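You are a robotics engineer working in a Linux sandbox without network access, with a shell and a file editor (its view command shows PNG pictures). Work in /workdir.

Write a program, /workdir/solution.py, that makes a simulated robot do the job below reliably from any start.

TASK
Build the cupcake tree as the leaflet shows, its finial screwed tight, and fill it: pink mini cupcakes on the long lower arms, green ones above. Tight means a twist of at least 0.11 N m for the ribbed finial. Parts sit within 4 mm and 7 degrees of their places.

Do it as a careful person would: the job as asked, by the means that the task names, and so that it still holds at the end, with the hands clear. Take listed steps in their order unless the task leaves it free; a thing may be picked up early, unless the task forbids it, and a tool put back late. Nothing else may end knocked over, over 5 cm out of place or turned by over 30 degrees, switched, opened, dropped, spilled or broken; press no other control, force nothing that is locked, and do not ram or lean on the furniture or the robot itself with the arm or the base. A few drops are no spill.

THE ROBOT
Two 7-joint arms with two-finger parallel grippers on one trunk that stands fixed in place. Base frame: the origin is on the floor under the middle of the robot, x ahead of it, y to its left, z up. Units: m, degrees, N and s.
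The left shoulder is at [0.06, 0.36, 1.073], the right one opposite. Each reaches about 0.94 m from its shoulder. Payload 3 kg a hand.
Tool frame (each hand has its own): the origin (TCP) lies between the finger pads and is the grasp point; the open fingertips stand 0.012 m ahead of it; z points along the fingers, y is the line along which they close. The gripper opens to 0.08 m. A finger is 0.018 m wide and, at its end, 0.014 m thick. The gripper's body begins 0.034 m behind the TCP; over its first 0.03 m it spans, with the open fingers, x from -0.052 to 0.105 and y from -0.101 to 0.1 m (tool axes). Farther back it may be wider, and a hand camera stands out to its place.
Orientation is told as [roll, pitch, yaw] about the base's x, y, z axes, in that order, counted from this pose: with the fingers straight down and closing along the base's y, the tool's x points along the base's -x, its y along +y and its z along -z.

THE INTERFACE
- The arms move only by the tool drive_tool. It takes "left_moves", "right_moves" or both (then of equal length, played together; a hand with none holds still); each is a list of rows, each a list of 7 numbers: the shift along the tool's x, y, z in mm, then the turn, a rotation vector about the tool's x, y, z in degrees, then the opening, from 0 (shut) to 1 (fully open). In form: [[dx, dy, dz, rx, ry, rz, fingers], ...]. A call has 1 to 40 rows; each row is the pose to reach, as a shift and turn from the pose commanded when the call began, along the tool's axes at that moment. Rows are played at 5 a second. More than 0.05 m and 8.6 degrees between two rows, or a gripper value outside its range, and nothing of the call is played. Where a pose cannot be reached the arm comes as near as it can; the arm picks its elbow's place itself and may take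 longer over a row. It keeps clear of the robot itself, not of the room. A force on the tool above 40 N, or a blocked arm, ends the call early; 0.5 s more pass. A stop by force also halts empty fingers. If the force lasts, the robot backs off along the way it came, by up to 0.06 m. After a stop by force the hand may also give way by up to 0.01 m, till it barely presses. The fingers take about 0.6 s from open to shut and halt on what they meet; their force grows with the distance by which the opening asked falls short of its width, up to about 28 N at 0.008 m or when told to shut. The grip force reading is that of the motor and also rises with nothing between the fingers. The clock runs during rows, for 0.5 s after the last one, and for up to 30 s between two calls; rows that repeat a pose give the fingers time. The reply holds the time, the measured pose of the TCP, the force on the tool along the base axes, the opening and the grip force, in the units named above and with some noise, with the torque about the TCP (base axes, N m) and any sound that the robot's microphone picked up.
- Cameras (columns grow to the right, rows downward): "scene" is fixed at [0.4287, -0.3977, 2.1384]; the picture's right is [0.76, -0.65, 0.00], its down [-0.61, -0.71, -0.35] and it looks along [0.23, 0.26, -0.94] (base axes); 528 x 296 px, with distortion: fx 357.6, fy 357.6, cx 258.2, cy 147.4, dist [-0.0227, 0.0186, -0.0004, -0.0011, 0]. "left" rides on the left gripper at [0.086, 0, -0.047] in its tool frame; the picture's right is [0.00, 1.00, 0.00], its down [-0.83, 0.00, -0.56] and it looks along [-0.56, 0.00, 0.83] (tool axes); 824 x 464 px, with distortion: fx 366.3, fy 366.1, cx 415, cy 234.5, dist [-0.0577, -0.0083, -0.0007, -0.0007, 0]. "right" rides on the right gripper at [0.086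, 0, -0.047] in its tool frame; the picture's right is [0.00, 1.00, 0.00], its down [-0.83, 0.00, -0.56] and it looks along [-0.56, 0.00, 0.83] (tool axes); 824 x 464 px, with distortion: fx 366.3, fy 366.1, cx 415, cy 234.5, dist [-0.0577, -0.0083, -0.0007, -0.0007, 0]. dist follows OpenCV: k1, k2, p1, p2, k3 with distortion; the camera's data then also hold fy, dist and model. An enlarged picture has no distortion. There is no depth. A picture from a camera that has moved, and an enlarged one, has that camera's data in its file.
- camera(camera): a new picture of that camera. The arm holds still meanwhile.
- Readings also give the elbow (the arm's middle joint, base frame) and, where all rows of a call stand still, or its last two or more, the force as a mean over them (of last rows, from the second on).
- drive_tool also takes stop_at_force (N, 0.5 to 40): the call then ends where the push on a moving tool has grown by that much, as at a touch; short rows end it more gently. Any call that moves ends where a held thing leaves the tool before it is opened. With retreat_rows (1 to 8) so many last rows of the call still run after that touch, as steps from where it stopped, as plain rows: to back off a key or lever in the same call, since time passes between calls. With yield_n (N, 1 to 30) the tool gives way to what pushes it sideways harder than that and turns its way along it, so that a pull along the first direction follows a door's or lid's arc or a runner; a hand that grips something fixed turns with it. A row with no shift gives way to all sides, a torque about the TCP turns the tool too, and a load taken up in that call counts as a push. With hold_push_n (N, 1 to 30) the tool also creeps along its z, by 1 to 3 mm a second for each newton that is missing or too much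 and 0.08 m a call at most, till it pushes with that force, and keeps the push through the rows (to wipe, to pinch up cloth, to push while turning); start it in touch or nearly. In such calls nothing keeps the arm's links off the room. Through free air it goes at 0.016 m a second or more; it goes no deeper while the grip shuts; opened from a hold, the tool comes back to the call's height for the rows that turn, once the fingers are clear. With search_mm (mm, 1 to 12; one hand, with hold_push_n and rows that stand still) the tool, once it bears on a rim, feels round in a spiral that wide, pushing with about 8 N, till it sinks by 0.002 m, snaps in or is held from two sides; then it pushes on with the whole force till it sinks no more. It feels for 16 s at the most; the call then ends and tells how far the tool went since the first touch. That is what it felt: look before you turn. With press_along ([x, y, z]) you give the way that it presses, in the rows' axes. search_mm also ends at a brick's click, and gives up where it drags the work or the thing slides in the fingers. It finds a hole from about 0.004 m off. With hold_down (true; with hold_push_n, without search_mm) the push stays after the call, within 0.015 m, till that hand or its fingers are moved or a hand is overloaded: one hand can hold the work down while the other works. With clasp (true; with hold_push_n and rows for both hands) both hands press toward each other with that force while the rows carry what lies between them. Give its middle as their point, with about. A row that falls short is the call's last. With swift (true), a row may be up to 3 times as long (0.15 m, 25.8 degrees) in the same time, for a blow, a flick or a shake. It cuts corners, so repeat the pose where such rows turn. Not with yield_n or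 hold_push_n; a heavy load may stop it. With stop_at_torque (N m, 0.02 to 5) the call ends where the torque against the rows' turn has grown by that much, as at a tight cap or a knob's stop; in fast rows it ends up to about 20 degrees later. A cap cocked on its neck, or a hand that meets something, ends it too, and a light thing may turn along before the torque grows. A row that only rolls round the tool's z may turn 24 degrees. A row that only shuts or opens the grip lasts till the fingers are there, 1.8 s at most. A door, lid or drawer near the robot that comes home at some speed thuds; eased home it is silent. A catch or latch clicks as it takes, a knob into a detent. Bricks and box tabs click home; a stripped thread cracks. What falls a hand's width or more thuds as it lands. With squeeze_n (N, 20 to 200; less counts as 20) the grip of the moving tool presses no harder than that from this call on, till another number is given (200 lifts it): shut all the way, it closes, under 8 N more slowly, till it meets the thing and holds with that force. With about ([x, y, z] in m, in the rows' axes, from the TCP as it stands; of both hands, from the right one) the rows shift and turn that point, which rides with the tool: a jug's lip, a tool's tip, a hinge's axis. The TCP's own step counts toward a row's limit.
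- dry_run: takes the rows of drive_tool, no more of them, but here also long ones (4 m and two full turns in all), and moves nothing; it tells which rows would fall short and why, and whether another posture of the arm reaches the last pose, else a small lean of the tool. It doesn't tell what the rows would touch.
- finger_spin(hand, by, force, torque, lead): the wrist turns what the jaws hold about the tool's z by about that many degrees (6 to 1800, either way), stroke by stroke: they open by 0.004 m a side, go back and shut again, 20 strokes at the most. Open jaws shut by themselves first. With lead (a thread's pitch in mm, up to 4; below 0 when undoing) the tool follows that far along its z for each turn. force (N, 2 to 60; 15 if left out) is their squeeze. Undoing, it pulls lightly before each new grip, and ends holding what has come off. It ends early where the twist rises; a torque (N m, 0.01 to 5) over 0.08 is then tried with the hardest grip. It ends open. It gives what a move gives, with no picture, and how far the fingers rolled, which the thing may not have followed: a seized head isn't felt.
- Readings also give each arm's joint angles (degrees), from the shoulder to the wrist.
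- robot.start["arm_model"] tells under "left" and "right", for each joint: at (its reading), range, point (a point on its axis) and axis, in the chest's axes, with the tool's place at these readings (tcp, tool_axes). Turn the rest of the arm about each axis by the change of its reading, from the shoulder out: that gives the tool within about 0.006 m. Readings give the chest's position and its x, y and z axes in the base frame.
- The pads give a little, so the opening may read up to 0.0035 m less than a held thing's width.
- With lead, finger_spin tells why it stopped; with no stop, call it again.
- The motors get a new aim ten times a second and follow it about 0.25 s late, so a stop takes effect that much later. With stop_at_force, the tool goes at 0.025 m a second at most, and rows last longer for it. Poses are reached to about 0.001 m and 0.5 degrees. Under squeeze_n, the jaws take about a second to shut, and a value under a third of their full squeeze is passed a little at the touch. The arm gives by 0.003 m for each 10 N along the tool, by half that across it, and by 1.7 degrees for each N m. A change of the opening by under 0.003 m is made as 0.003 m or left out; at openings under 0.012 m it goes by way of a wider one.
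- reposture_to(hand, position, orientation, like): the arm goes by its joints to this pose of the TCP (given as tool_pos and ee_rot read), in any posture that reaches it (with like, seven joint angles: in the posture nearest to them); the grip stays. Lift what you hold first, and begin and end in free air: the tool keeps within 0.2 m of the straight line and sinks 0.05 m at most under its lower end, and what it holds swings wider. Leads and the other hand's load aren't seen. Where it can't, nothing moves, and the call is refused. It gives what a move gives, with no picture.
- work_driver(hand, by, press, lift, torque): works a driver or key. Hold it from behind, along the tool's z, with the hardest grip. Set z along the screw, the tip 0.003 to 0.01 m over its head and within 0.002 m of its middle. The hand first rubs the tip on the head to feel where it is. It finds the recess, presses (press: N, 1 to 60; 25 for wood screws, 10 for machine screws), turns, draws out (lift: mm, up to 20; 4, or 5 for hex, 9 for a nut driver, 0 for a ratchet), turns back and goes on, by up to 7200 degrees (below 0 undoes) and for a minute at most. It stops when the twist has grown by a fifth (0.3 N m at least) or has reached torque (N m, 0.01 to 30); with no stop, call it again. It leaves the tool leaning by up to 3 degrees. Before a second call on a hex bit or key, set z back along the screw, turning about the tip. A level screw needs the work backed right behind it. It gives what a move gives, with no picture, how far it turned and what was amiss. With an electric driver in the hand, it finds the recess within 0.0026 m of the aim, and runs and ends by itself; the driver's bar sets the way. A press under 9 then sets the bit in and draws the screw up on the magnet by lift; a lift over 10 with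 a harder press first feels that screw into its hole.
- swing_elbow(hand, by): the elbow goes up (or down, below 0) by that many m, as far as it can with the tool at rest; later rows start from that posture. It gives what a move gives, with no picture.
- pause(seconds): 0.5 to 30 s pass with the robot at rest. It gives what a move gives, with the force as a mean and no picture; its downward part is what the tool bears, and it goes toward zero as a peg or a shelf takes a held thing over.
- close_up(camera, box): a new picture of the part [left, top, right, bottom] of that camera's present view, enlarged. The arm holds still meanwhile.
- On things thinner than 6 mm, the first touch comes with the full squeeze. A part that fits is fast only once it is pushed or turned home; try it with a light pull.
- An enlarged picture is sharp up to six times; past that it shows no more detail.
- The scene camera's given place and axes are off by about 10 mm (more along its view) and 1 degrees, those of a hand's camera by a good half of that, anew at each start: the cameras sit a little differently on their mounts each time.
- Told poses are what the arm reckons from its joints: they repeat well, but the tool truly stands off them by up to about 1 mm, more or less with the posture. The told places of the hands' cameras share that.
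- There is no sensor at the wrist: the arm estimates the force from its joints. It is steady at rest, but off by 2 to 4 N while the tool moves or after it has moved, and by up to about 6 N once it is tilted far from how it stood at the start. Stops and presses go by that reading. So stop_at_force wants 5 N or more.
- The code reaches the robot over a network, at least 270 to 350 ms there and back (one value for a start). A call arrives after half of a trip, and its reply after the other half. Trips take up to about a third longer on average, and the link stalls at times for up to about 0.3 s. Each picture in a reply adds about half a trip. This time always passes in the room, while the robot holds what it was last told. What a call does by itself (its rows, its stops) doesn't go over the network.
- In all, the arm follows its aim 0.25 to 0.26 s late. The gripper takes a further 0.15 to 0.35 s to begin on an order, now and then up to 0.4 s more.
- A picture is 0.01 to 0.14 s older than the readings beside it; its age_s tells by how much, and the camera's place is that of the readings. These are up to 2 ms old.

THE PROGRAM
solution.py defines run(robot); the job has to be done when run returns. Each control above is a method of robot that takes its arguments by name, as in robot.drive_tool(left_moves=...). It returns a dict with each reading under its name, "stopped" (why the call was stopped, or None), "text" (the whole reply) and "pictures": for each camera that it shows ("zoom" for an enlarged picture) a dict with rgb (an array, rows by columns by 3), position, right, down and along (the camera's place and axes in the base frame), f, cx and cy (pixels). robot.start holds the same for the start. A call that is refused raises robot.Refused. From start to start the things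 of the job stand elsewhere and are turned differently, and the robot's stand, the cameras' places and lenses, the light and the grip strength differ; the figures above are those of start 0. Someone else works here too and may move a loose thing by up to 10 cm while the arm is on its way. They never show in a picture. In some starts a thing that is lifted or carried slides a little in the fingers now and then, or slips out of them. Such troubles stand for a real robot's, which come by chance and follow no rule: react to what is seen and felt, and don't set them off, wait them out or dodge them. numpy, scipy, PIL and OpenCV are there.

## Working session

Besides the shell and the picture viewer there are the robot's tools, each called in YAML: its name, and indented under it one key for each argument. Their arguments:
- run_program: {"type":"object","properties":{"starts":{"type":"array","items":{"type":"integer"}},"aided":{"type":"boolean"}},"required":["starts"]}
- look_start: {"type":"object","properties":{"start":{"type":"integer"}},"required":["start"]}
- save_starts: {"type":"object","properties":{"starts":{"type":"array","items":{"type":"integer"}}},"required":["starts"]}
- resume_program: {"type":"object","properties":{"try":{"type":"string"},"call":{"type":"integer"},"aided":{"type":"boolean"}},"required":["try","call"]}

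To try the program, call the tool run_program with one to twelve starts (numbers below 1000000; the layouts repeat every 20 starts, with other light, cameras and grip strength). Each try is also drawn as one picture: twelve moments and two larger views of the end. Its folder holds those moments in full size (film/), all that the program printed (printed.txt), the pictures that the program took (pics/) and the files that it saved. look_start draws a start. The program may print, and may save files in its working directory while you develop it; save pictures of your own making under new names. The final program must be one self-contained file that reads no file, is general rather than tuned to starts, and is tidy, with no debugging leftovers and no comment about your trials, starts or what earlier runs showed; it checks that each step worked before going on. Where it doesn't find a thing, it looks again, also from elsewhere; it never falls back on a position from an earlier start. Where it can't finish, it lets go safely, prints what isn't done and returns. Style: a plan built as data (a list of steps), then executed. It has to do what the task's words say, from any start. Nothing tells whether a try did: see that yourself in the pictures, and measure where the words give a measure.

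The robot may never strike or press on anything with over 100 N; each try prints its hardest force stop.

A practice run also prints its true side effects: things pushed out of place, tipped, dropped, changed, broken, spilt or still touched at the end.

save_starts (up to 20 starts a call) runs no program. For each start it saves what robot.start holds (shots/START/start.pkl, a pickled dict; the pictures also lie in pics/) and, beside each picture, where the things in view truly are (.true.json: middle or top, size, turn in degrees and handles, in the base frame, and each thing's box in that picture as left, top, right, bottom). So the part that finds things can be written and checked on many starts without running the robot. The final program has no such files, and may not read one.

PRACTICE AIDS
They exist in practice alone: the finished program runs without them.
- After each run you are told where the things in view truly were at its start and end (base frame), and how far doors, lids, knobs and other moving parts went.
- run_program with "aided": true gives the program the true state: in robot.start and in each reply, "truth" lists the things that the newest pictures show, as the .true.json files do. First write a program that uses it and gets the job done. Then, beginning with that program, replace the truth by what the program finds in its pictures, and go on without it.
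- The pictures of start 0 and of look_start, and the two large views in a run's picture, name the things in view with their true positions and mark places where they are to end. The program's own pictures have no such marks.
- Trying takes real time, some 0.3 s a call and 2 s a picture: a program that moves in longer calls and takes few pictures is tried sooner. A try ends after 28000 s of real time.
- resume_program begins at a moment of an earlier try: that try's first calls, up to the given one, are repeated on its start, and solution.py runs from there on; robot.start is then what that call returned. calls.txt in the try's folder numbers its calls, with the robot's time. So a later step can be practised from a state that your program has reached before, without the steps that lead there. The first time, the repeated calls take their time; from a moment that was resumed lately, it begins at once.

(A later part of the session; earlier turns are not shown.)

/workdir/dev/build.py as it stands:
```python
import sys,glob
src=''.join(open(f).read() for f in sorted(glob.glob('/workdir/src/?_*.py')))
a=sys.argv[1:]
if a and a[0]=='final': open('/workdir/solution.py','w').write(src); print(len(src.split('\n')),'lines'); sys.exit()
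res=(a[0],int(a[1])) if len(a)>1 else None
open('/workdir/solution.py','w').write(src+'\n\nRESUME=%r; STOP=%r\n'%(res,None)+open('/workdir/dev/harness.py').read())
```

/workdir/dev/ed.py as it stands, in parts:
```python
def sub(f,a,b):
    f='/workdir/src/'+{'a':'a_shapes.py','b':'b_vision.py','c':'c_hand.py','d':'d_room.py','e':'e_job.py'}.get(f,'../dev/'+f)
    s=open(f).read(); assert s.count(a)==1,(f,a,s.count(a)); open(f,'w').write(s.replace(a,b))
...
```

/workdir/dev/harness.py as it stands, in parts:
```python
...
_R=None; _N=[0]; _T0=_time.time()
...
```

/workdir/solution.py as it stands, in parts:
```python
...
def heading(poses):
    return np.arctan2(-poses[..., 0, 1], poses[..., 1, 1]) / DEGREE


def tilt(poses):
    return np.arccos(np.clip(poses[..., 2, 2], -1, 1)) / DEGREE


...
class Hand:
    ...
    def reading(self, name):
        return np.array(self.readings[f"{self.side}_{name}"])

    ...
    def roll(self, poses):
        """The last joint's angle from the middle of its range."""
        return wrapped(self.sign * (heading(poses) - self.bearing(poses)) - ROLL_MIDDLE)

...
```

```bash
cd /workdir; cat src/d_room.py
```

```text
# ---------------------------------------------------------------- room to move

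# The hand as boxes in mm, from (x, |y|, z) to (x, |y|, z); the fingers' y counts from their pads.
BODY = np.array([[(-28, -103, 34), (28, 103, 150)], [(28, -20, 45), (54, 20, 90)],
                 [(-118, -20, 44), (-28, 20, 90)]]) * MM
NECK_RADIUS, NECK_START = 0.046, 0.09
FINGERS = np.array([[(-9, 0, -12), (9, 14, 12)], [(-11, 6, 15), (11, 27, 34)]]) * MM
BODY_CORNERS = np.vstack([block(*box.T) for box in BODY])
FINGER_ALLOWANCE = 0.008  # the fingers may pass this much closer than the body
HOLDER_HEIGHT = 0.035     # of the racks and blocks on the mat
TIGHT, AMPLE = 0.004, 0.014
SEEN_HOME, SEEN_LEVEL = 0.006, 7 * DEGREE  # how near its seat a part must be seen
RIGHTING_TILTS = (14, 26, 70)  # from the first two a round part drops onto its base; the last is a halfway stop
# Where the foot may go: the grid's spacing, how far, by which turns, and how reluctantly
SITE_SEARCHES = [(0.011, 0.046, range(-24, 25, 4), 0), (0.018, 0.15, range(-30, 30, 6), 2.5)]


def clearance(poses, opening, cloud, floor):
    """For each pose of a hand, its gap to the cloud of points and to the holders on the mat."""
    gaps = carried(poses, BODY_CORNERS)[..., 2].min(-1) - floor - HOLDER_HEIGHT
    low, high = poses[:, :3, 3].min(0), poses[:, :3, 3].max(0)
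    cloud = cloud[((cloud > low - (0.16, 0.16, 0.035)) & (cloud < high + (0.16, 0.16, 1))).all(1)]
    if len(cloud):
        local = ((cloud - poses[:, None, :3, 3]) @ poses[:, :3, :3]).astype(np.float32).T
        local[1] = abs(local[1])
        beside, below = np.hypot(local[0], local[1]) - NECK_RADIUS, NECK_START - local[2]
        gaps = np.minimum(gaps, np.where(below > 0, np.hypot(np.maximum(beside, 0), below), beside).min(0))
        for boxes, allowance in ((BODY, 0), (FINGERS + (0, opening / 2, 0), FINGER_ALLOWANCE)):
            for first, last in boxes.astype(np.float32)[..., None, None]:
                beyond = np.maximum(first - local, local - last)
                distance = np.sqrt((np.maximum(beyond, 0) ** 2).sum(0)) + np.minimum(beyond.max(0), 0)
                gaps = np.minimum(gaps, distance.min(0) + allowance)
    return gaps


class Move(NamedTuple):
    margin: float
    hand: Hand
    part: Part
    seat: int
    turn: np.ndarray  # to the like-shaped pose of the part that goes onto the seat
    grip: np.ndarray  # the hand's pose in that frame


class Room:
    """The mat's height and the parts, as far as they are known."""

    def __init__(self, floor=None, parts=()):
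        self.floor, self.parts = floor, list(parts)
        self.holders = np.zeros((0, 3))

    def cloud(self, without=None):
        return np.vstack([self.holders] + [part.points for part in self.parts if part is not without])

    def loose(self, kind):
        return [part for part in self.parts if part.kind is kind and not part.seat]

    def placed(self, name):
        return sorted((part for part in self.parts if part.seat and part.seat[0] == name), key=lambda part: part.seat)

    def seats(self, step):
        """The step's seats, each as its base and its pose."""
        return [(base, base.pose @ seat) for base in self.placed(step.base) for seat in step.seats]

    def empty_seats(self, step):
        taken = [part.seat[1] for part in self.placed(step.name)]
        return [number for number in range(len(self.seats(step))) if number not in taken]

    def perched(self, step):
        """The loose parts that lie on the step's empty seats, each with the seat's number."""
        return [(part, number) for part in self.loose(step.kind) for number in self.empty_seats(step)
                if norm(part.mark - carried(self.seats(step)[number][1], step.kind.mark)) < 0.025]

    def note_seated(self, step):
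        """Counts the parts that were last seen in their seats as placed. One that sits askew stays loose."""
        for part, number in self.perched(step):
            off = part.pose - self.seats(step)[number][1]
            if norm(carried(off, step.kind.mark)) < SEEN_HOME and norm(off[:3, 2]) < SEEN_LEVEL:
                part.seat = step.name, number

    def after(self, step):
        """The room as it will be after that step."""
        moved = self.loose(step.kind)[:len(self.seats(step))]
        return Room(self.floor, [part for part in self.parts if part not in moved]
                    + [Part(step.kind, pose, (step.name, number)) for number, (_, pose) in enumerate(self.seats(step))])

    def after_move(self, step, move):
        return Room(self.floor, [part for part in self.parts if part is not move.part]
                    + [Part(step.kind, self.seats(step)[move.seat][1], (step.name, move.seat))])

    def margin(self, hand, poses, without=None):
        cloud = self.cloud(without)
        return np.min([hand.reach(poses), hand.wrist_gap(poses, cloud),
                       clearance(poses, hand.opening, cloud, self.floor)], axis=0)

    def route(self, hand, end):
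        """The rows of the best way there: straight, or else up, across and down."""
        cloud, start = self.cloud(hand.load), hand.aim
        nearby = cKDTree(cloud) if hand.load else None
        options = [[start, end]] + [
            [start, *(hand.drawn_in(raised(pose, height - pose[2, 3])) for pose in (start, end)), end]
            for height in max(start[2, 3], end[2, 3]) + np.arange(0, 0.22, 0.03)]
        rated = []
        for corners in options:
            poses = np.array([start] + [pose for leg in zip(corners, corners[1:]) for pose in hand.glide(*leg, 0.015)])
            gaps = np.min([hand.reach(poses) + AMPLE, hand.wrist_gap(poses, cloud),
                           clearance(poses, hand.opening, cloud, self.floor or 0)], axis=0)
            if hand.load:
                points = carried(poses @ inv(hand.grip), hand.load.kind.hull)
                gaps = np.minimum(gaps, nearby.query(points, distance_upper_bound=0.03)[0].min(1) - 0.003)
            if gaps.min() >= min(0.001, gaps[0] - 0.002):
                rated.append((len(poses) + np.exp((0.016 - gaps) / 0.0025).sum(), corners))
        if not rated:
            raise Trouble(f"there is no free way for the {hand.side} hand")
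        _, corners = min(rated, key=lambda rating: rating[0])
        stride = 0.035 if hand.load else 0.045
        return [pose for leg in zip(corners, corners[1:]) for pose in (*hand.glide(*leg, stride), leg[1])]

    def viewpoints(self, hand, part, yaw):
        """Poses on several sides from which the hand sees the part well, the best first."""
        cloud, rated = self.cloud(part) - part.mark, []
        stands = [(pitch, ahead, height) for pitch in (0, -12, -24)
                  for ahead, height in ((0, 0.06), (0.01, 0.09), (0.03, 0.12), (0.05, 0.16), (0.08, 0.22))]
        for turn in (0, 25, -25, 50, -50, 90, -90, 135, -135, 180):
            poses = np.array([frame(*part.mark, yaw + turn, pitch) @ frame(-ahead, 0, height)
                              for pitch, ahead, height in stands])
            sights = unit((poses @ CAMERA)[:, :3, 3] - part.mark)
            along = sights @ cloud.T
            hidden = ((along > 0.015) & ((cloud ** 2).sum(1) - along ** 2 < 0.025 ** 2)).sum(1)
            costs = np.array(stands) @ (-0.004, 0, 1) + 0.001 * abs(turn) + 0.002 * hidden
            costs[self.margin(hand, poses) < 0.01] = np.inf
            rated.append((costs.min(), poses[costs.argmin()]))
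        return [pose for cost, pose in sorted(rated, key=lambda rating: rating[0]) if cost < np.inf]


class Ways:
    """The ways in which the hands can bring these parts to the empty seats of a step."""

    def __init__(self, room, hands, step, parts, grips, known_gaps=None):
        kind, cloud = step.kind, room.cloud()
        self.hands, self.parts, self.kind, self.grips = hands, parts, kind, grips
        self.seats = {number: room.seats(step)[number][1] for number in room.empty_seats(step)}
        self.leans = np.arcsin(grips[:, 2, 0]) / DEGREE
        self.picks, self.places, self.gaps = {}, {}, known_gaps or {}
        for part in parts:
            stages = raised(part.pose @ grips, np.linspace(0, kind.hover, 3))
            gaps = [clearance(poses, kind.opening, cloud, room.floor) for poses in stages]
            steepness = 0.0002 * np.maximum(tilt(stages[0]) - 16, 0)
            for hand in hands:
                margins = np.min([*gaps, *hand.reach(stages), hand.wrist_gap(stages[0], cloud)], axis=0)
                self.picks[part, hand] = np.minimum(margins, AMPLE) - steepness
        for number, seat in self.seats.items():
            top = max(step.depth + APPROACH, step.stop + kind.hover)
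            stages = raised(seat @ grips, np.linspace(step.stop, top, 3))
            if number not in self.gaps:
                filled = np.r_[cloud, carried(raised(seat, step.stop), kind.hull)]
                self.gaps[number] = [clearance(poses, kind.opening, filled, room.floor) for poses in stages]
            for hand in hands:
                margins = np.min([*self.gaps[number], *hand.reach(stages)], axis=0)
                self.places[number, hand] = np.minimum(margins, AMPLE) - 0.0001 * abs(self.leans)

    def best(self, part, number):
        grips = self.grips
        turns = heading(grips)[:, None] - heading(grips)
        unlike = abs(wrapped(turns, self.kind.symmetry)) + abs(self.leans[:, None] - self.leans) > 0.1
        moves = []
        for hand in self.hands:
            before, after = (hand.roll(pose @ grips) for pose in (part.pose, self.seats[number]))
            margins = np.minimum(self.picks[part, hand][:, None], self.places[number, hand])
            margins -= unlike + 5e-6 * (abs(before[:, None] - after) + 2 * abs(after))
            pick, place = np.unravel_index(margins.argmax(), margins.shape)
            moves.append(Move(margins.max(), hand, part, number, frame(yaw=turns[pick, place]), grips[place]))
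        return max(moves, key=lambda move: move.margin)

    def share_out(self):
        """A move from the kit for each seat, the tightest first."""
        loose = [part for part in self.parts if not part.seat]
        table = {(part, number): self.best(part, number) for part in loose for number in self.seats}
        plans = [sorted((table[pair] for pair in zip(order, self.seats)), key=lambda move: move.margin)
                 for order in permutations(loose, len(self.seats))]
        return max(plans, key=lambda plan: [round(move.margin, 4) for move in plan])


def next_move(room, hands, step, grips):
    """The move to make next. It must not block those that follow.

    A cupcake that no hand can take straight to its seat is handed on by way of another seat.
    """
    def tightest(move):
        then = room.after_move(step, move)
        rest = Ways(then, hands, step, then.loose(step.kind), grips).share_out()
        return min(later.margin for later in [move] + rest)

    relays = room.placed(step.name) if step.kind.soft else []
    ways = Ways(room, hands, step, room.loose(step.kind) + relays, grips)
    if room.perched(step):
        return ways.best(*room.perched(step)[0])
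    plan = ways.share_out()
    if not step.kind.soft:
        return max(plan, key=tightest)
    easy = [move for move in plan if move.margin > TIGHT]
    return easy[0] if easy else max(plan[:1] + [ways.best(part, plan[0].seat) for part in relays],
                                    key=lambda move: move.margin)


def plan_righting(room, kit, hands, part):
    """The hand, the grip and the free site on the mat for standing up a round part that lies on its side.

    The hand leans one way to take the part and the other way to put it down. To lean so far it needs the
    room over the bare mat, so the rack counts as the arms that it held.
    """
    kind = part.kind
    low = Room(room.floor - HOLDER_HEIGHT + 0.005, room.parts + kit.loose(LONG_ARM) + kit.loose(SHORT_ARM))
    low.holders = room.holders
    marks = np.array([other.mark[:2] for other in kit.parts])
    spots = block(*(np.arange(first, last, 0.025) for first, last in zip(marks.min(0), marks.max(0))), [room.floor])
    openness = cKDTree(low.cloud(part)[:, :2]).query(spots[:, :2])[0]
    order = np.argsort(0.15 * norm(spots - part.mark, axis=1) + 0.2 * spots[:, 0] - np.minimum(openness, 0.11))
    spots = spots[order[openness[order] > 0.048][:24]]

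    def ease(hand, poses, steep):
        margins = np.min([low.margin(hand, raised(poses, height), part) for height in (0, kind.hover)], axis=0)
        return np.minimum(margins, AMPLE) - 0.0002 * np.maximum(tilt(poses) - steep, 0)

    level = np.arctan2(-part.pose[2, 1], -part.pose[2, 0]) / DEGREE  # the spin with which the jaws are level
    for spin, tipped in product((level, level + 15, level - 15), RIGHTING_TILTS if len(spots) else []):
        options, height = [], 0.002 - carried(frame(pitch=tipped), kind.hull)[:, 2].min()
        for hand, turn, lean in product(hands, (0, 180), range(-10, 51, 6)):
            hand.opening = kind.opening
            grip = frame(*kind.mark, spin, -lean - tipped) @ frame(z=0.004, yaw=turn)
            taking, = ease(hand, part.pose @ grip[None], steep=25)
            if taking > 0:
                sites = np.array([frame(*spot + height * UP, hand.bearing(frame(*spot)) + aside, tipped)
                                  for spot in spots for aside in (60, -60, 90, -90, 120, -120, 30, -30, 0)])
                sites = sites @ frame(yaw=-spin)
                scores = np.minimum(taking, ease(hand, sites @ grip, steep=40)) - 1e-5 * np.arange(len(sites))
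                options.append((scores.max(), hand, grip, sites[scores.argmax()]))
        if any(score > 0 for score, *_ in options):
            return max(options, key=lambda option: option[0])[1:]
    raise Trouble(f"no hand has room to stand up the {kind.name}")


def choose_site(room, hands, foot):
    """Rehearses the plan with the foot shifted and turned a little, for the most room in all its steps.

    Gives the like-shaped pose of the foot from which the tree counts, and that pose at the best site.
    """
    known_gaps = {}

    def crowding(site, total, bound):
        rooms = [Room(room.floor, [part for part in room.parts if part is not foot] + [Part(FOOT, site, ("foot", 0))])]
        for step in PLAN[1:-1]:
            rooms.append(rooms[-1].after(step))
        for step, then in reversed(list(zip(PLAN[1:], rooms))):
            parts = [] if step.kind.soft else then.loose(step.kind)
            ways = Ways(then, hands, step, parts, step.kind.grips, known_gaps.get(step.name))
            known_gaps[step.name] = ways.gaps
            margins = ([move.margin for move in ways.share_out()] if parts else
                       [max(ways.places[number, hand].max() for hand in hands) for number in ways.seats])
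            total += np.exp(-np.array(margins) / 0.003).sum()
            if total > bound:
                break
        return total

    neighbours = cKDTree(room.cloud(foot)[:, :2])
    best = np.inf, None, None
    for spacing, radius, turns, penalty in SITE_SEARCHES:
        for shift in sorted(block(*[np.arange(-8, 9) * spacing] * 2, [0]), key=norm):
            cost = penalty + norm(shift)
            if norm(shift) > radius or (shift.any() and neighbours.query((foot.mark + shift)[:2])[0] < 0.09):
                continue
            for count, turn in product((0, 60), turns):
                if cost < best[0]:
                    start = foot.pose @ frame(yaw=count)
                    site = frame(*shift) @ start @ frame(yaw=turn)
                    best = min(best, (crowding(site, cost, best[0]), start, site), key=lambda option: option[0])
    return best[1:]
```

```bash
cd /workdir; cat src/e_job.py
```

```text
# ---------------------------------------------------------------- the job

LOOKOUTS = [(0.66, 0.22, 1.05), (0.7, 0.34, 1.05), (0.72, 0.15, 1.06), (0.56, 0.3, 1.08)]  # x, |y|, z
LOOKOUT_PITCH = 12
TABLE_HEIGHT, TABLE_SPAN = 0.78, 0.15  # where the mat is looked for
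# The hand's yaw and pitch, and where it has the target: ahead, aside and below
CALIBRATION_VIEWS = [(0, 0, 0.04, 0, 0.16), (0, 18, 0, 0, 0.09), (55, 0, 0.02, 0.04, 0.1), (0, -12, 0.03, -0.04, 0.09),
                     (-60, -8, -0.02, 0, 0.07), (-115, 8, 0.02, 0, 0.08), (-170, 0, -0.03, 0, 0.12)]
PART_SPANS = [spread(3, 3, 1, 1, 1, 4), spread(7, 7, 2, 1, 1, 8)]
GRIP_SPANS = [spread(0.6, 1, 5, 0.5, 6, 0.5), spread(4, 1, 8, 0.5, 10, 0.5), spread(10, 1, 14, 2, 25, 3)]
# Where a part is tried next if it does not go in: mm, mm and degrees from its seat
TRIES = [(0, 0, 0), (0, 0, 0), (1.4, 0, 3), (-1.4, 0, -3), (0, 1.4, -3), (0, -1.4, 3)]
FELT_HOME = 0.0025  # how near its seat a part must be felt
SLIDE = 0.008       # how far a part may slide between the fingers without its showing
HOLDER_DEPTH = 0.03
SETBACKS_IN_A_ROW, MOVES_PER_STEP = 5, 12


class Job:
    def __init__(self, robot):
        self.hands = [Hand(robot, side) for side in ("left", "right")]
        self.room = Room()
        self.kit = None  # the room as it was first seen
        self.views = []  # of the last survey

    # -- moving

    def travel(self, hand, pose):
        if gap(hand.aim, pose) > MM:
            hand.follow(self.room.route(hand, pose))

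    def make_way(self, hand):
        for other in self.hands:
            if other is not hand:
                self.travel(other, other.home)

    def nearest_hand(self, point):
        hand = min(self.hands, key=lambda hand: norm(hand.shoulder - point))
        self.make_way(hand)
        return hand

    # -- looking

    def survey(self, floor_span=MM):
        """Finds the loose parts anew, from one place after another until the whole kit is accounted for."""
        found, views = [part for part in self.room.parts if part.seat], []
        for x, y, z in LOOKOUTS:
            for hand in sorted(self.hands, key=lambda hand: hand.sign * hand.aim[1, 3]):
                hand.opening = FULL_OPENING
                self.travel(hand, frame(x, y * hand.sign, z, pitch=LOOKOUT_PITCH))
                views.append(hand.view())
            if self.room.floor is None:
                fits = [fit for view in views[-2:] for fit in view.search(HUB, 2, TABLE_HEIGHT, TABLE_SPAN)]
                floors = [fit.pose[2, 3] for fit in fits if fit.edges > 0.7]
                if not floors:
                    continue
                self.room.floor = np.median(floors)
            if self.kit:
                found += [part for part in self.room.parts
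                          if part not in found and any(view.shows(part) for view in views[-2:])]
            found += take_stock(views[-2:], self.room.floor, floor_span, found)
            if len(found) == sum(KIT.values()):
                break
        self.room.parts, self.views = found, views

    def calibrate(self, hand, target):
        """Finds how the hand's camera sits, from views of one part. Gives the mat's height as it saw it."""
        self.make_way(hand)
        sightings, misfit = [], np.inf
        for yaw, pitch, ahead, aside, height in CALIBRATION_VIEWS:
            poses = raised(frame(*target.mark, yaw * hand.sign, pitch) @ frame(-ahead, -aside, height),
                           np.arange(0, 0.05, 0.01))
            poses = poses[self.room.margin(hand, poses) > 0.01]
            if not len(poses):
                continue
            self.travel(hand, poses[0])
            slack = 14 if len(sightings) < 3 else 7
            view = hand.close_up(target.mark, target.kind.size + slack * MM)
            fit = view.locate(target.kind, target.pose, spread(slack, slack, slack, 1.5, 1.5, 6))
            if fit.good:
                sightings.append((view.told, inv(view.pose) @ fit.pose))
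                hand.fix, target.pose, misfit = adjust_camera(sightings, target)
        if len(sightings) < 5 or misfit > 0.5 * MM:
            hand.fix = np.eye(4)
            raise Trouble(f"the {hand.side} camera's views of a {target.kind.name} do not agree")
        return target.mark[2] - target.kind.mark[2] - target.kind.rest

    def measure(self, hand, part, yaw=None, spans=PART_SPANS):
        """Refines a part's pose: from where the hand is, or else from the side that the yaw gives."""
        kind = part.kind
        viewpoints = self.room.viewpoints(hand, part, heading(hand.aim) if yaw is None else yaw)
        for pose in ([hand.aim] if yaw is None else []) + viewpoints[:2]:
            self.travel(hand, pose)
            for _ in range(2):
                attempts = [(part.pose, span) for span in spans] + ([] if part.seat else kind.upsets(part.pose))
                fit = hand.close_up(part.mark, kind.size + 0.004).best_fit(kind, attempts)
                if not fit.good:
                    break
                before, part.pose = part.mark, fit.pose
                if norm(part.mark - before) < 0.005:
                    return
        if not part.seat:
            self.room.parts.remove(part)
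        raise Missing(part)

    def check(self, hand, part):
        """Makes sure, from where the hand is, that a part has not been moved."""
        fit = hand.view().locate(part.kind, part.pose, PART_SPANS[-1])
        if not fit.good or norm(carried(fit.pose, part.kind.mark) - part.mark) > SEEN_HOME:
            raise Missing(part)

    def check_neighbours(self, hand, part):
        """Makes sure that no cupcake has been put down beside the part."""
        view = hand.view()
        for kind in (PINK, GREEN):
            for fit in view.search(kind, 1, self.room.floor, MM, self.room.parts):
                stray = Part(kind, fit.pose)
                if norm(stray.mark - part.mark) < 0.1 and not any(map(stray.overlaps, self.room.parts)):
                    self.room.parts.append(stray)
                    raise Trouble(f"a {kind.name} has been moved")

    def confirm(self, part):
        """Takes a close look at a loose part that may be there, and counts it in if it is."""
        hand = self.nearest_hand(part.mark)
        self.room.parts = [other for other in self.room.parts if other is not part] + [part]
        with suppress(Missing):
            self.measure(hand, part, hand.bearing(part.pose))

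    def look_for(self, step):
        """Looks for parts that have got astray: on the step's empty seats, then lying on the table."""
        kind, room = step.kind, self.room
        if not step.screw:
            for part, _ in room.perched(step):
                self.confirm(part)
            for number in set(room.empty_seats(step)) - {number for _, number in room.perched(step)}:
                if lacking(kind, room.parts):
                    self.confirm(Part(kind, room.seats(step)[number][1]))
            room.note_seated(step)
        if kind.tilts and lacking(kind, room.parts):
            for part in find_fallen(self.views, kind, room.floor, room.parts):
                self.confirm(part)

    def measure_grip(self, hand, least_slide=0.0):
        """Finds how the load sits between the jaws."""
        kind = hand.load.kind
        view = hand.close_up(carried(hand.pose @ inv(hand.grip), kind.mark), kind.size + 0.008)
        pose = view.told @ inv(CAMERA)
        attempts = [(pose @ inv(hand.grip), span) for span in GRIP_SPANS]
        fit = view.best_fit(kind.gripped(hand.grip), attempts, pose, lead=0.25)
        if not fit.good:
            raise Trouble(f"the {kind.name} does not sit in the {hand.side} hand as it should")
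        if gap(pose, fit.pose @ hand.grip) > least_slide:
            hand.grip = inv(fit.pose) @ pose

    # -- handling

    def pick(self, hand, part, grip, lift):
        """Picks the part up, unless a close look shows that another grip should be chosen."""
        kind, expected = part.kind, part.pose
        hand.opening = kind.opening
        self.travel(hand, raised(part.pose @ grip, kind.hover))
        self.measure(hand, part)
        self.check_neighbours(hand, part)
        if gap(expected, part.pose) > 0.008 and self.room.margin(hand, part.pose @ grip[None])[0] < TIGHT:
            return False
        over = raised(part.pose @ grip, kind.hover)
        if gap(hand.aim, over) > 0.012:
            self.travel(hand, over)
        hand.settle(raised(over, -0.015))
        if hand.feel(part.pose @ grip, force=6 if kind.soft else 8):
            hand.go(over)
            raise Trouble(f"the {hand.side} hand met something over the {kind.name}")
        if kind.soft:
            hand.pinch(kind.width)
        else:
            hand.set_jaws(0.0)
        hand.load, hand.grip, hand.source, part.seat = part, inv(part.pose) @ hand.pose, hand.pose, None
        if abs(hand.width - kind.width) > 0.003:
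            self.release(hand)
            raise Trouble(f"the {hand.side} hand did not get hold of the {kind.name}")
        hand.go(raised(hand.aim, lift), stride=0.012)
        return True

    def release(self, hand):
        kind, hand.load = hand.load.kind, None
        hand.set_jaws(kind.opening)
        hand.go(raised(hand.aim, kind.hover))

    def lower(self, hand, seat, depth, stop):
        """Feels the load down along the seat's axis, and tells whether it got there."""
        def height():
            return (inv(seat) @ hand.pose @ inv(hand.grip))[2, 3]

        soft = hand.load.kind.soft
        goal = stop if stop or soft else -SLIDE
        for force in (6, 9, 12):
            before = height()
            touched = hand.feel(hand.aim @ inv(hand.grip) @ frame(z=goal - before) @ hand.grip, force)
            if height() < stop + FELT_HOME:
                return touched or goal == stop
            if soft or height() > min(before - MM, depth - 0.002):
                break
        return goal != stop and height() < SLIDE

    def carry(self, hand, seat, depth, stop):
        """Brings the load over a seat, if the hand has room there as it now holds the load."""
        poses = seat @ raised(hand.grip, np.array([stop, depth + APPROACH]))
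        if self.room.margin(hand, poses, hand.load).min() < -0.006:
            raise Trouble(f"the {hand.load.kind.name} has slid too far in the {hand.side} hand")
        if gap(hand.aim, poses[-1]) > 0.008:
            self.travel(hand, poses[-1])

    def insert(self, hand, seat, depth, stop=0.0):
        """Brings the load into a seat. Where it catches, it is lifted and tried a little aside."""
        self.carry(hand, seat, depth, stop)
        for x, y, yaw in TRIES:
            self.measure_grip(hand)
            self.carry(hand, seat, depth, stop)
            aim = seat @ frame(x * MM, y * MM, 0, yaw)
            hand.settle(aim @ frame(z=depth + 0.004) @ hand.grip)
            if self.lower(hand, aim, depth, stop):
                return
            hand.go(aim @ frame(z=depth + APPROACH) @ hand.grip)
        raise Trouble(f"the {hand.load.kind.name} does not go in")

    def grip_for_shift(self, hand, part, site, grips):
        hand.opening = part.kind.opening
        margins = np.min([self.room.margin(hand, pose @ raised(grips, height), part)
                          for pose in (part.pose, site) for height in (0, part.kind.hover)], axis=0)
        preference = abs(wrapped(heading(site @ grips) - hand.bearing(site))) + 100 * abs(grips[:, 2, 0])
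        best = np.argmax(np.minimum(margins, 0.03) - 2e-5 * preference)
        if margins[best] < 0:
            raise Trouble(f"no hand has room to move the {part.kind.name}")
        return grips[best]

    def fetch(self, part):
        """Stands a part that has got out of easy reach in its place in the kit."""
        site = frame(*self.kit.loose(part.kind)[0].pose[:2, 3], self.room.floor, heading(part.pose))
        hand = self.nearest_hand(part.mark)
        if self.pick(hand, part, self.grip_for_shift(hand, part, site, part.kind.more_grips), part.kind.hover):
            self.insert(hand, site, HOLDER_DEPTH)
            part.pose = site
            self.release(hand)

    def stand_up(self, part):
        hand, grip, site = plan_righting(self.room, self.kit, self.hands, part)
        self.make_way(hand)
        if self.pick(hand, part, grip, part.kind.hover):
            self.travel(hand, raised(site @ hand.grip, part.kind.hover))
            hand.feel(site @ hand.grip, force=6)
            part.pose = site
            if not part.lies:
                part.pose = frame(*site[:2, 3], self.room.floor)
            self.release(hand)
            self.measure(hand, part, hand.bearing(site))

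    def empty_hands(self):
        """Puts back what a hand still holds."""
        for hand in self.hands:
            if hand.load and hand.holds_load():
                try:
                    self.insert(hand, hand.load.pose, HOLDER_DEPTH)
                except Trouble:
                    self.travel(hand, raised(hand.source, hand.load.kind.hover))
                    hand.feel(hand.source, force=6)
            if hand.load:
                self.release(hand)

    # -- steps

    def prepare(self):
        self.room = Room()
        self.survey(floor_span=0.01)
        floors = []
        for hand in self.hands:
            targets = self.room.loose(HUB) + self.room.loose(LONG_ARM)
            if not targets:
                raise Trouble("the kit is not to be seen")
            x, y, z = LOOKOUTS[0]
            floors.append(self.calibrate(hand, min(targets, key=lambda part: norm(part.mark - (x, y * hand.sign, z)))))
        self.room.floor = np.mean(floors)

    def note_kit(self):
        unseen = [kind.name for kind in KIT if lacking(kind, self.room.parts)]
        if unseen:
            raise Trouble("not to be found: " + ", ".join(unseen))
        self.kit = Room(self.room.floor, map(copy, self.room.parts))
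        self.room.holders = np.vstack([carried(part.pose, ring(*part.kind.holder, 24) * MM)
                                       for part in self.room.parts if part.kind.holder])

    def place_foot(self, step):
        foot, = self.room.loose(FOOT)
        hand = self.nearest_hand(foot.mark)
        self.measure(hand, foot, hand.bearing(foot.pose), spans=())
        foot.pose, site = choose_site(self.room, self.hands, foot)
        if self.pick(hand, foot, self.grip_for_shift(hand, foot, site, FOOT.grips), lift=0.015):
            hand.go(raised(site @ hand.grip, 0.015), stride=0.012)
            foot.pose = site
            hand.go(site @ hand.grip, stride=0.005)
            self.release(hand)
            self.measure(hand, foot)
            foot.seat = step.name, 0

    def place_next(self, step):
        kind = step.kind
        for part in self.room.loose(kind):
            if part.lies:
                return self.stand_up(part)
        move = next_move(self.room, self.hands, step, kind.grips)
        if move.margin < MM and kind.more_grips is not None:
            if step.screw:
                return self.fetch(move.part)
            move = max(move, next_move(self.room, self.hands, step, kind.more_grips), key=lambda move: move.margin)
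        margin, hand, part, number, turn, grip = move
        if margin < -0.003:
            raise Trouble(f"no hand has room to place a {kind.name}")
        part.pose = part.pose @ turn
        self.make_way(hand)
        base, seat = self.room.seats(step)[number]
        hand.opening = kind.opening
        if not self.room.perched(step):
            self.measure(hand, base, heading(seat @ grip))
            _, seat = self.room.seats(step)[number]
        if not self.pick(hand, part, grip, kind.hover):
            return None
        self.measure_grip(hand, least_slide=0.005)
        if base.kind is FOOT:
            self.carry(hand, seat, step.depth, step.stop)
            self.check(hand, base)
        self.insert(hand, seat, step.depth, step.stop)
        tight = not step.screw or any(hand.tighten() for _ in range(5))
        part.pose = seat
        self.release(hand)
        if not tight:
            raise Trouble(f"the {kind.name} does not get tight")
        self.measure(hand, part)
        return self.room.note_seated(step)

    def to_do(self, step):
        return len(self.room.empty_seats(step)) if step.base else 1 - len(self.room.placed(step.name))

    def do(self, step):
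        if self.to_do(step):
            self.look_for(step)
        if len(self.room.loose(step.kind)) < self.to_do(step):
            raise Trouble(f"a {step.kind.name} is not to be found")
        for _ in range(MOVES_PER_STEP):
            if not self.to_do(step):
                return
            (self.place_next if step.base else self.place_foot)(step)
        raise Trouble(f"a {step.kind.name} does not stay in its place")

    def work(self):
        self.empty_hands()
        if not self.kit:
            self.prepare()
        self.survey()
        if not self.kit:
            self.note_kit()
        for step in PLAN:
            self.do(step)

    def progress(self):
        return sum(bool(part.seat) for part in self.room.parts)

    def finish(self):
        self.empty_hands()
        for hand in self.hands:
            self.travel(hand, hand.home)


def run(robot):
    job = Job(robot)
    setbacks = []  # how far the job had got at each
    while setbacks.count(job.progress()) < SETBACKS_IN_A_ROW:
        try:
            job.work()
            break
        except (Trouble, robot.Refused) as trouble:
            print("Setback:", trouble)
            if isinstance(trouble, Missing) and trouble.part.kind is FOOT:
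                trouble.part.seat = None
            setbacks.append(job.progress())
    try:
        job.finish()
    except (Trouble, robot.Refused) as trouble:
        print("The hands could not be drawn back:", trouble)
    undone = list(dropwhile(lambda step: not job.to_do(step), PLAN))
    print("Not done: " + ", ".join(step.name for step in undone) if undone else "The tree is built and filled.")
```

```bash
cd /workdir; cat dev/harness.py; cat dev/ed.py; ls runs/038_start17 | head -30; grep -n "Setback\|out of reach" runs/038_start17/log.txt | head
```

```text
"""dev tail: logs fits, keeps pictures and job states. Appended to the source by dev/build.py"""
import pickle as _pk, os as _os, time as _time, traceback as _tb
np.set_printoptions(precision=2,suppress=True,linewidth=200)
_KINDS={k.name:k for k in KIT}
class _P(_pk.Pickler):
    def persistent_id(s,o):
        if isinstance(o,Kind): return ('kind',o.name)
        if isinstance(o,_Robot): return ('robot',)
        if isinstance(o,type) and o in(Hand,Room,Part,Job): return ('class',o.__name__)
class _U(_pk.Unpickler):
    def persistent_load(s,p): return _KINDS[p[1]] if p[0]=='kind' else _R if p[0]=='robot' else globals()[p[1]]
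_R=None; _N=[0]; _T0=_time.time()
TRUE={'foot':('cupcake tree foot',(0,0,.02)),'post':('six-sided post',(0,0,.104)),'hub':('arm hub',(0,0,.04)),'long arm':('long cup arm',(.055,0,-.0017)),'short arm':('short cup arm',(.035,0,-.0017)),
 'pink cupcake':('pink mini cupcake',(0,0,.0243)),'green cupcake':('green mini cupcake',(0,0,.0243)),'finial':('finial',(0,0,.018))}
class _Robot:
    def __init__(s,r,n=0): s.r=r; s.start=r.start; s.Refused=r.Refused; s.n=n; s.truth=[]; s.seen=[]; s.pic=None; s.t=0; s.lastread=n
    def __getattr__(s,name):
        def f(**k):
            r=getattr(s.r,name)(**k); s.n+=1
            if isinstance(r.get('truth'),list):
                s.truth=r['truth']
                if r.get('pictures'):
                    new=[t for t in s.truth if not any(t['name']==o['name'] and norm(np.subtract(t['centre'],o['centre']))<0.006 for o in s.seen)]
                    if new and s.n>6: print('  #%d truth new:'%s.n,[(t['name'],t['centre'],t['yaw'],t['tilt']) for t in new if t['centre'][2]<0.8 or t['tilt']>3]) if any(t['centre'][2]<0.8 or t['tilt']>3 for t in new) else None
                    s.seen+=new
            if r.get('pictures'): s.pic=list(r['pictures'].values())[0]
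            if 'left_tool_pos' in r: s.t=r['time_s']; s.lastread=s.n
            if r['stopped'] or name=='finger_spin':
                h='left' if 'left_moves' in k or k.get('hand')=='left' else 'right'
                print('  #%d %s F'%(s.n,name),r[h+'_force'],'w',r[h+'_gripper_width'],' | '.join(l for l in r['text'].split('\n') if not l.startswith(('left','right','chest','time_s','truth')))[:300 if name=='finger_spin' else 110])
            elif 'sound' in r['text'] or 'hear' in r['text']: print('  #%d'%s.n,[l for l in r['text'].split('\n') if 'sound' in l or 'hear' in l])
            return r
        return f
def _err(kind,pose):
    name,c=TRUE[kind.name]; c=carried(pose,np.array(c)); T=[t for t in _R.truth if name in t['name']]
    if not T: return ''
    t=min(T,key=lambda t:norm(c-t['centre']))
    return 'err %s yaw %.1f (true tilt %s)'%((c-t['centre'])*1000,wrapped(heading(pose)-t['yaw']-0,60 if kind.name in('foot','post') else kind.symmetry),t['tilt'])
_locate=View.locate; _search=View.search; _quiet=[0]
def _s(s,*a,**k):
    _quiet[0]+=1
    try: return _search(s,*a,**k)
    finally: _quiet[0]-=1
def _l(s,kind,guess,span,pivot=None):
    f=_locate(s,kind,guess,span,pivot)
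    if not _quiet[0]: _log(s,kind,guess,span,pivot,f)
    return f
_bf=View.best_fit
def _b(s,kind,attempts,pivot=None,**k):
    _quiet[0]+=1
    try: f=_bf(s,kind,attempts,pivot,**k)
    finally: _quiet[0]-=1
    _log(s,kind,*attempts[0],pivot,f); return f
View.best_fit=_b
def _log(s,kind,guess,span,pivot,f):
    if 1:
        name='%03d_%s'%(_R.n,kind.name.split()[0]); name+='x'*len([x for x in _os.listdir('.') if x.startswith(name) and x.endswith('jpg')]); d=inv(pivot if pivot is not None else guess@frame(*kind.mark)); d=step_of(d@f.pose@inv(guess)@inv(d))/spread(1,1,1,1,1,1)
        print('  #%d %s%s e%.2f c%.2f moved'%(_R.n,kind.name,' held' if pivot is not None else '',f.edges,f.colours),d.round(1),_err(kind,f.pose),'' if f.good else 'BAD')
        im=np.clip(s.image,0,255).astype(np.uint8); e=kind.edges[kind.edges[:,2]>=kind.sunk-1e-6]
        e=s.showing(e,f.pose); px,ac=s.trace(e,f.pose)
        if len(px):
            t,ok=s.nearest_edges(px,ac,3); tol=max(1.0,0.25*MM*s.scale(carried(f.pose,kind.mark)))
            for p,q,o in zip(px,t,ok):
                if abs(p).max()<2000: cv2.circle(im,(int(p[0]*16),int(p[1]*16)),20,(0,255,0) if o>.3 and norm(p-q)<tol else (255,0,0),-1,cv2.LINE_AA,4)
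        cv2.imwrite(name+'.jpg',im[...,::-1])
        _pk.dump(dict(pic=_R.pic,fix=inv(s.told)@s.pose,white=s.white,kind=kind.name,guess=guess,span=span,pivot=pivot,truth=_R.truth,fit=f.pose),open(name+'.pkl','wb'))
_shows=View.shows
def _sh(s,*a,**k):
    _quiet[0]+=1
    try: return _shows(s,*a,**k)
    finally: _quiet[0]-=1
View.locate=_l; View.search=_s; View.shows=_sh
_vinit=View.__init__
def _vi(s,p,fix,white): _vinit(s,p,fix,white); s.white=white
View.__init__=_vi
def _wrap(cls,name,before=None,after=None):
    f=getattr(cls,name)
    def g(s,*a,**k):
        if before: before(s,*a,**k)
        r=f(s,*a,**k)
        if after: after(s,r,*a,**k)
        return r
    setattr(cls,name,g)
def _state(job,step):
    print('== %s call %d t %.0f'%(step.name,_R.lastread,_R.t),flush=True)
    v,job.views=job.views,[]; _P(open('state%d.pk'%_R.lastread,'wb')).dump(job); job.views=v
_wrap(Job,'place_next',_state); _wrap(Job,'place_foot',_state)
def _stock(job,r,*a,**k):
    print('  survey floor %.4f'%(job.room.floor or 0),len(job.room.parts),[(p.kind.name[:3],*(p.pose[:3,3]*1000).round().astype(int).tolist(),round(heading(p.pose))) for p in job.room.parts if not p.seat])
_wrap(Job,'survey',None,_stock)
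_wrap(Job,'calibrate',None,lambda j,r,h,t:print('  fix',h.side,step_of(h.fix)/spread(1,1,1,1,1,1),'target',t.mark*1000,'floor %.4f'%r))
_wrap(Job,'pick',lambda j,h,p,g,*a,**k:print('  pick',h.side,p.kind.name,p.pose[:3,3]*1000,'yaw %.0f lean %.0f'%(heading(p.pose@g),-np.degrees(np.arcsin(g[2,0])))),lambda j,r,h,*a,**k:print('  holds w %.4f f %s'%(h.width,h.reading('gripper_force')),'J',h.reading('joint angles').round()))
_wrap(Hand,'feel',None,lambda h,r,pose,force:print('  #%d feel %d N'%(_R.n,force),r,'off',(h.pose[:3,3]-pose[:3,3])*1000,'F',h.reading('force'),'J7 %.0f model %.0f'%(h.reading('joint angles')[6],h.roll(h.pose)-45)))
_wrap(Hand,'holds_load',None,lambda h,r:print('  #%d holds_load'%_R.n,r))
_wrap(Job,'stand_up',lambda j,p:print('Note stand_up #%d'%_R.n,p.kind.name,(p.mark*1000).round(),'tilt %.0f heading %.0f'%(tilt(p.pose),heading(p.pose))),lambda j,r,p:print('Note stood #%d'%_R.n,(p.mark*1000).round(),'tilt %.0f'%tilt(p.pose)))
_ff=find_fallen
def find_fallen(*a):
    r=_ff(*a); print('  find_fallen',[((p.mark*1000).round(),tilt(p.pose).round()) for p in r]); return r
_pinch=Hand.pinch; _sj=Hand.set_jaws
def _pn(h,width):
    rec=[]
    def sj(s,w,rows=3): w0=s.width; _sj(s,w,rows); rec.append('%.1f>%.1f:%.1f(%.1f)%s'%(w0*1e3,w*1e3,s.width*1e3,s.reading('gripper_force'),'S' if s.readings['stopped'] else ''))
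    Hand.set_jaws=sj
    try: _pinch(h,width)
    finally: Hand.set_jaws=_sj
    print('  #%d pinch'%_R.n,*rec)
Hand.pinch=_pn
_adj=adjust_camera
def adjust_camera(s,p):
    r=_adj(s,p); print('     misfit %.2f'%(r[2]*1000),step_of(r[0])/spread(1,1,1,1,1,1)); return r
_run=run; _Job=Job
def run(robot):
    global _R,Job
    _R=_Robot(robot,RESUME[1] if RESUME else 0)
    if RESUME:
        job=_U(open('/workdir/runs/%s/state%d.pk'%RESUME,'rb')).load(); _sv=_Job.survey; job.views=[]
        def _once(s,*a,**k): _Job.survey=_sv
        _Job.survey=_once
        _Job.__init__=lambda s,r:s.__dict__.update(job.__dict__)
    if STOP: del PLAN[STOP:]
    import sys; out=sys.stdout; sys.stdout=open('log.txt','w',buffering=1)
    try: _run(_R)
    except Exception: print(_tb.format_exc()[-900:])
    sys.stdout=out; print(''.join(l[:200].rstrip()+'\n' for l in open('log.txt') if l.startswith(('Setback','Not','Trace')) or 'Error' in l)[:1400],end='')
    print('calls',_R.n,'time',_R.t,'cpu %.0f wall %.0f'%(_time.process_time(),_time.time()-_T0))
def sub(f,a,b):
    f='/workdir/src/'+{'a':'a_shapes.py','b':'b_vision.py','c':'c_hand.py','d':'d_room.py','e':'e_job.py'}.get(f,'../dev/'+f)
    s=open(f).read(); assert s.count(a)==1,(f,a,s.count(a)); open(f,'w').write(s.replace(a,b))
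def between(f,a,b,new):
    f='/workdir/src/'+{'a':'a_shapes.py','b':'b_vision.py','c':'c_hand.py','d':'d_room.py','e':'e_job.py'}.get(f,'../dev/'+f)
    s=open(f).read(); assert s.count(a)==1,(f,a,s.count(a)); i=s.index(a); j=s.index(b,i) if b else len(s); open(f,'w').write(s[:i]+new+s[j:])
282_hub.jpg
282_hub.pkl
284_finial.jpg
284_finial.pkl
292_finial.jpg
292_finial.pkl
305_hub.jpg
305_hub.pkl
307_finial.jpg
307_finial.pkl
308_finial.jpg
308_finial.pkl
311_finial.jpg
311_finial.pkl
312_finial.jpg
312_finial.pkl
331_hub.jpg
331_hub.pkl
333_finial.jpg
333_finial.pkl
334_finial.jpg
334_finial.pkl
337_finial.jpg
337_finial.pkl
354_hub.jpg
354_hub.pkl
356_finial.jpg
356_finial.pkl
364_finial.jpg
364_finial.pkl
10:Setback: injected
26:Setback: the right hand did not get where it should: out of reach
41:Setback: the right hand did not get where it should: out of reach
66:Setback: injected
118:Setback: injected
172:Setback: injected
```

```bash
cd /workdir; sed -n 8,64p runs/038_start17/log.txt | cut -c1-220; grep -n "" runs/038_start17/calls.txt | sed -n 300,340p | cut -c1-200
```

```text
  #292 finial held e0.81 c0.85 moved [-0.1 -0.1  0.9  0.1  1.3 -0. ]  
Note tipped #297 finial [ 832. -398.  784.] 102
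Setback: injected
  survey floor 0.7497 17 [('pin', 654, -272, 749, 1), ('pin', 653, -421, 750, -149), ('pin', 654, -349, 749, -125), ('gre', 727, -422, 751, -180), ('gre', 728, -347, 751, -157), ('gre', 731, -274, 749, 2), ('fin', 830, -
== finial call 301 t 597
  #305 hub e0.74 c0.84 moved [ 0.  -0.2 -0.2 -0.  -0.1 -0.3] err [-0.36  0.44 -1.17] yaw -0.4 (true tilt 0) 
  pick right finial [ 830.16 -368.39  749.86] yaw 55 lean 0
  #307 finial e0.43 c0.84 moved [  7.   -2.1  -9.8 -80.9  55.8  87.8]  
  #308 finial e0.40 c0.81 moved [ 0.1 -0.   0.1  0.2 -0.1 -0. ]  
  holds w 0.0460 f 0.1 J [ -5.  58.   7.  64.  -6.  58. -54.]
== finial call 306 t 611
Note stand_up #309 finial [ 837. -371.  762.] tilt 86 heading 107
  pick right finial [ 843.24 -391.97  760.38] yaw -73 lean 76
  #311 finial e0.42 c1.00 moved [  2.1   0.4  -6.2   1.  -16.3  -0.8]  
  #312 finial e0.37 c1.00 moved [-0.  -0.1 -0.  -0.  -0.4 -0. ]  
  #317 feel 8 N False off [0.15 0.03 0.05] F [-0.3  0.7  1.5] J7 64 model 73
  holds w 0.0283 f 33.8 J [  4.  65. -12.  54.  19.  64.  64.]
  #321 feel 6 N False off [0.79 0.33 0.43] F [-0.4  0.6  1.8] J7 57 model 90
Setback: the right hand did not get where it should: out of reach
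  survey floor 0.7497 17 [('pin', 654, -272, 749, 1), ('pin', 653, -421, 750, -149), ('pin', 654, -349, 749, -125), ('gre', 727, -422, 751, -180), ('gre', 728, -347, 751, -157), ('gre', 731, -274, 749, 2), ('fin', 790, -
== finial call 327 t 658
  #331 hub e0.75 c0.84 moved [ 0.1  0.1  0.2  0.  -0.   0.2] err [-0.31  0.62 -0.99] yaw -0.2 (true tilt 0) 
  pick right finial [ 789.83 -409.36  748.96] yaw 3 lean 0
  #333 finial e0.74 c1.00 moved [  6.6   0.9  -5.  -94.8  47.6  95.4]  
  #334 finial e0.70 c1.00 moved [-0.1  0.1 -0.   0.  -0.  -0. ]  
  holds w 0.0460 f 0.1 J [-15.  51.  15.  79. -15.  52.   1.]
== finial call 332 t 672
Note stand_up #335 finial [ 795. -413.  766.] tilt 90 heading 84
  pick right finial [ 793.02 -435.08  765.86] yaw -96 lean 64
  #337 finial e0.59 c1.00 moved [ 1.4 -1.5  0.2  0.1 -0.   0. ]  
  #340 feel 8 N False off [-0.25 -1.33  0.37] F [-1.   0.   0.5] J7 106 model 92
  holds w 0.0285 f 34.2 J [ 15.  57. -20.  73. -10.  57. 105.]
  #344 feel 6 N False off [-0.21 -0.31 -0.14] F [-0.7  0.8  2.1] J7 61 model 90
Setback: the right hand did not get where it should: out of reach
  survey floor 0.7497 17 [('pin', 654, -272, 749, 1), ('pin', 653, -421, 750, -149), ('pin', 654, -349, 749, -125), ('gre', 727, -422, 751, -180), ('gre', 728, -347, 751, -157), ('gre', 731, -274, 749, 2), ('fin', 803, -
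== finial call 350 t 708
  #354 hub e0.73 c0.84 moved [ 0.  -0.  -0.1  0.   0.  -0. ] err [-0.33  0.61 -1.07] yaw -0.2 (true tilt 0) 
  pick right finial [ 802.85 -421.5   749.69] yaw 15 lean 0
  #356 finial e0.54 c1.00 moved [ 0.  -1.1 -0.7  0.3 -0.1 -0. ]  
  #361 feel 8 N False off [-0.03  0.4   0.13] F [-0.1 -0.3  1.9] J7 -13 model -20
  holds w 0.0290 f 34.3 J [-15.  53.  14.  75. -14.  53. -13.]
  #364 finial held e0.74 c0.85 moved [ 0.3  0.2  0.6 -0.1  1.6  0. ]  
  #366 finial held e0.71 c0.85 moved [ 0.2  0.2  0.6 -0.1  1.6  0. ]  
  #370 feel 6 N False off [-0.65 -0.58 -0.05] F [-1.3  0.   2. ] J7 -27 model -36
  #371 finger_spin F [-1.5, 0.2, -0.2] w 0.0453 fingers rolled: 1040.0 | strokes: 7
  #372 finger_spin F [-1.1, -0.3, 0.7] w 0.0453 fingers rolled: 900.0 | strokes: 6
  #373 finger_spin F [-0.5, 0.0, 0.9] w 0.0455 fingers rolled: 499.0 | strokes: 5 | stopped: the twist at the wrist rose to the torque asked for
  #376 finial e0.58 c0.87 moved [-0.3 -0.  -0.4 -0.  -0.2  0. ]  
== pink cupcakes call 375 t 927
  #378 long arm e0.77 c1.00 moved [-1.1  0.1  1.1 -0.5 -0.4  0.1] err [-0.35  1.22  0.1 ] yaw -0.4 (true tilt 1) 
  pick right pink cupcake [ 653.75 -272.29  748.63] yaw 131 lean 8
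  #380 pink cupcake e0.73 c1.00 moved [-0.1  0.8  1.2 -0.1 -0.3  0. ] err [-0.71  0.25  0.11] yaw 0.8 (true tilt 0) 
  #385 feel 6 N False off [-0.15  0.86  0.08] F [-0.5 -0.8  1.3] J7 -97 model -122
  #387 drive_tool F [-0.6, -0.8, 1.2] w 0.0428 stopped in row 1 (right hand): the held thing left the tool; the commanded pose is now the measured one
  #387 pinch 55.7>45.5:45.5(0.1) 45.5>43.2:42.8(0.0)S
  holds w 0.0428 f 1.0 J [  -6.   30.   15.  118.  -28.   32. -100.]
  #389 pink cupcake held e0.77 c0.76 moved [-0.2 -0.2 -1.3 -0.1 -2.2 -0. ] err [ 0.11  0.02 -0.94] yaw 0.7 (true tilt 0) 
300:300 593.7 s camera
301:301 596.8 s drive_tool
302:302 597.1 s camera
303:303 602.3 s drive_tool
304:304 605.4 s drive_tool
305:305 605.8 s close_up
306:306 610.7 s drive_tool
307:307 611.1 s close_up
308:308 613.6 s close_up
309:309 616.1 s camera
310:310 622.8 s drive_tool
311:311 623.2 s close_up
312:312 625.7 s close_up
313:313 628.2 s camera
314:314 630.7 s drive_tool
315:315 631.7 s drive_tool
316:316 632.7 s drive_tool
317:317 635.2 s drive_tool
318:318 637.7 s drive_tool
319:319 639.5 s drive_tool
320:320 642.1 s drive_tool
321:321 645.3 s drive_tool
322:322 647.2 s drive_tool
323:323 648.8 s drive_tool
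324:324 651.3 s drive_tool
325:325 654.4 s drive_tool
326:326 654.7 s camera
327:327 657.9 s drive_tool
328:328 658.3 s camera
329:329 663.3 s drive_tool
330:330 666.0 s drive_tool
331:331 666.3 s close_up
332:332 671.5 s drive_tool
333:333 672.0 s close_up
334:334 673.6 s close_up
335:335 674.5 s camera
336:336 679.9 s drive_tool
337:337 680.3 s close_up
338:338 681.1 s camera
339:339 683.1 s drive_tool
340:340 685.7 s drive_tool
```

```bash
cd /workdir/dev; python3 - <<'E'
from ed import *
sub('harness.py',"_adj=adjust_camera","""_fo=Hand.follow
def _f(h,poses):
    j0=h.reading('joint angles'); p0=h.pose
    try: _fo(h,poses)
    except Trouble:
        d=lambda p:'%s hd %.0f tilt %.0f roll %.0f'%((p[:3,3]*1000).round(),heading(p),tilt(p),h.roll(p))
        print('  #%d follow failed: from'%_R.n,d(p0),j0,'to',d(poses[-1]),'at',d(h.pose),h.reading('joint angles'),len(poses),[l[:200] for l in h.readings['text'].split('\\n') if not l.startswith(('left','right','chest','time_s','truth'))]); raise
Hand.follow=_f
_adj=adjust_camera""")
E
cd ..; python3 dev/build.py 038_start17 306; cat >> solution.py <<'E'

SETBACKS_IN_A_ROW=1
E
ls runs/038_start17/*.pk
```

```text
runs/038_start17/state280.pk
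runs/038_start17/state301.pk
runs/038_start17/state306.pk
runs/038_start17/state327.pk
runs/038_start17/state332.pk
runs/038_start17/state350.pk
runs/038_start17/state375.pk
runs/038_start17/state425.pk
runs/038_start17/state431.pk
runs/038_start17/state448.pk
runs/038_start17/state468.pk
runs/038_start17/state513.pk
runs/038_start17/state531.pk
runs/038_start17/state550.pk
runs/038_start17/state573.pk
runs/038_start17/state613.pk
runs/038_start17/state629.pk
runs/038_start17/state645.pk
runs/038_start17/state665.pk
runs/038_start17/state686.pk
runs/038_start17/state706.pk
```

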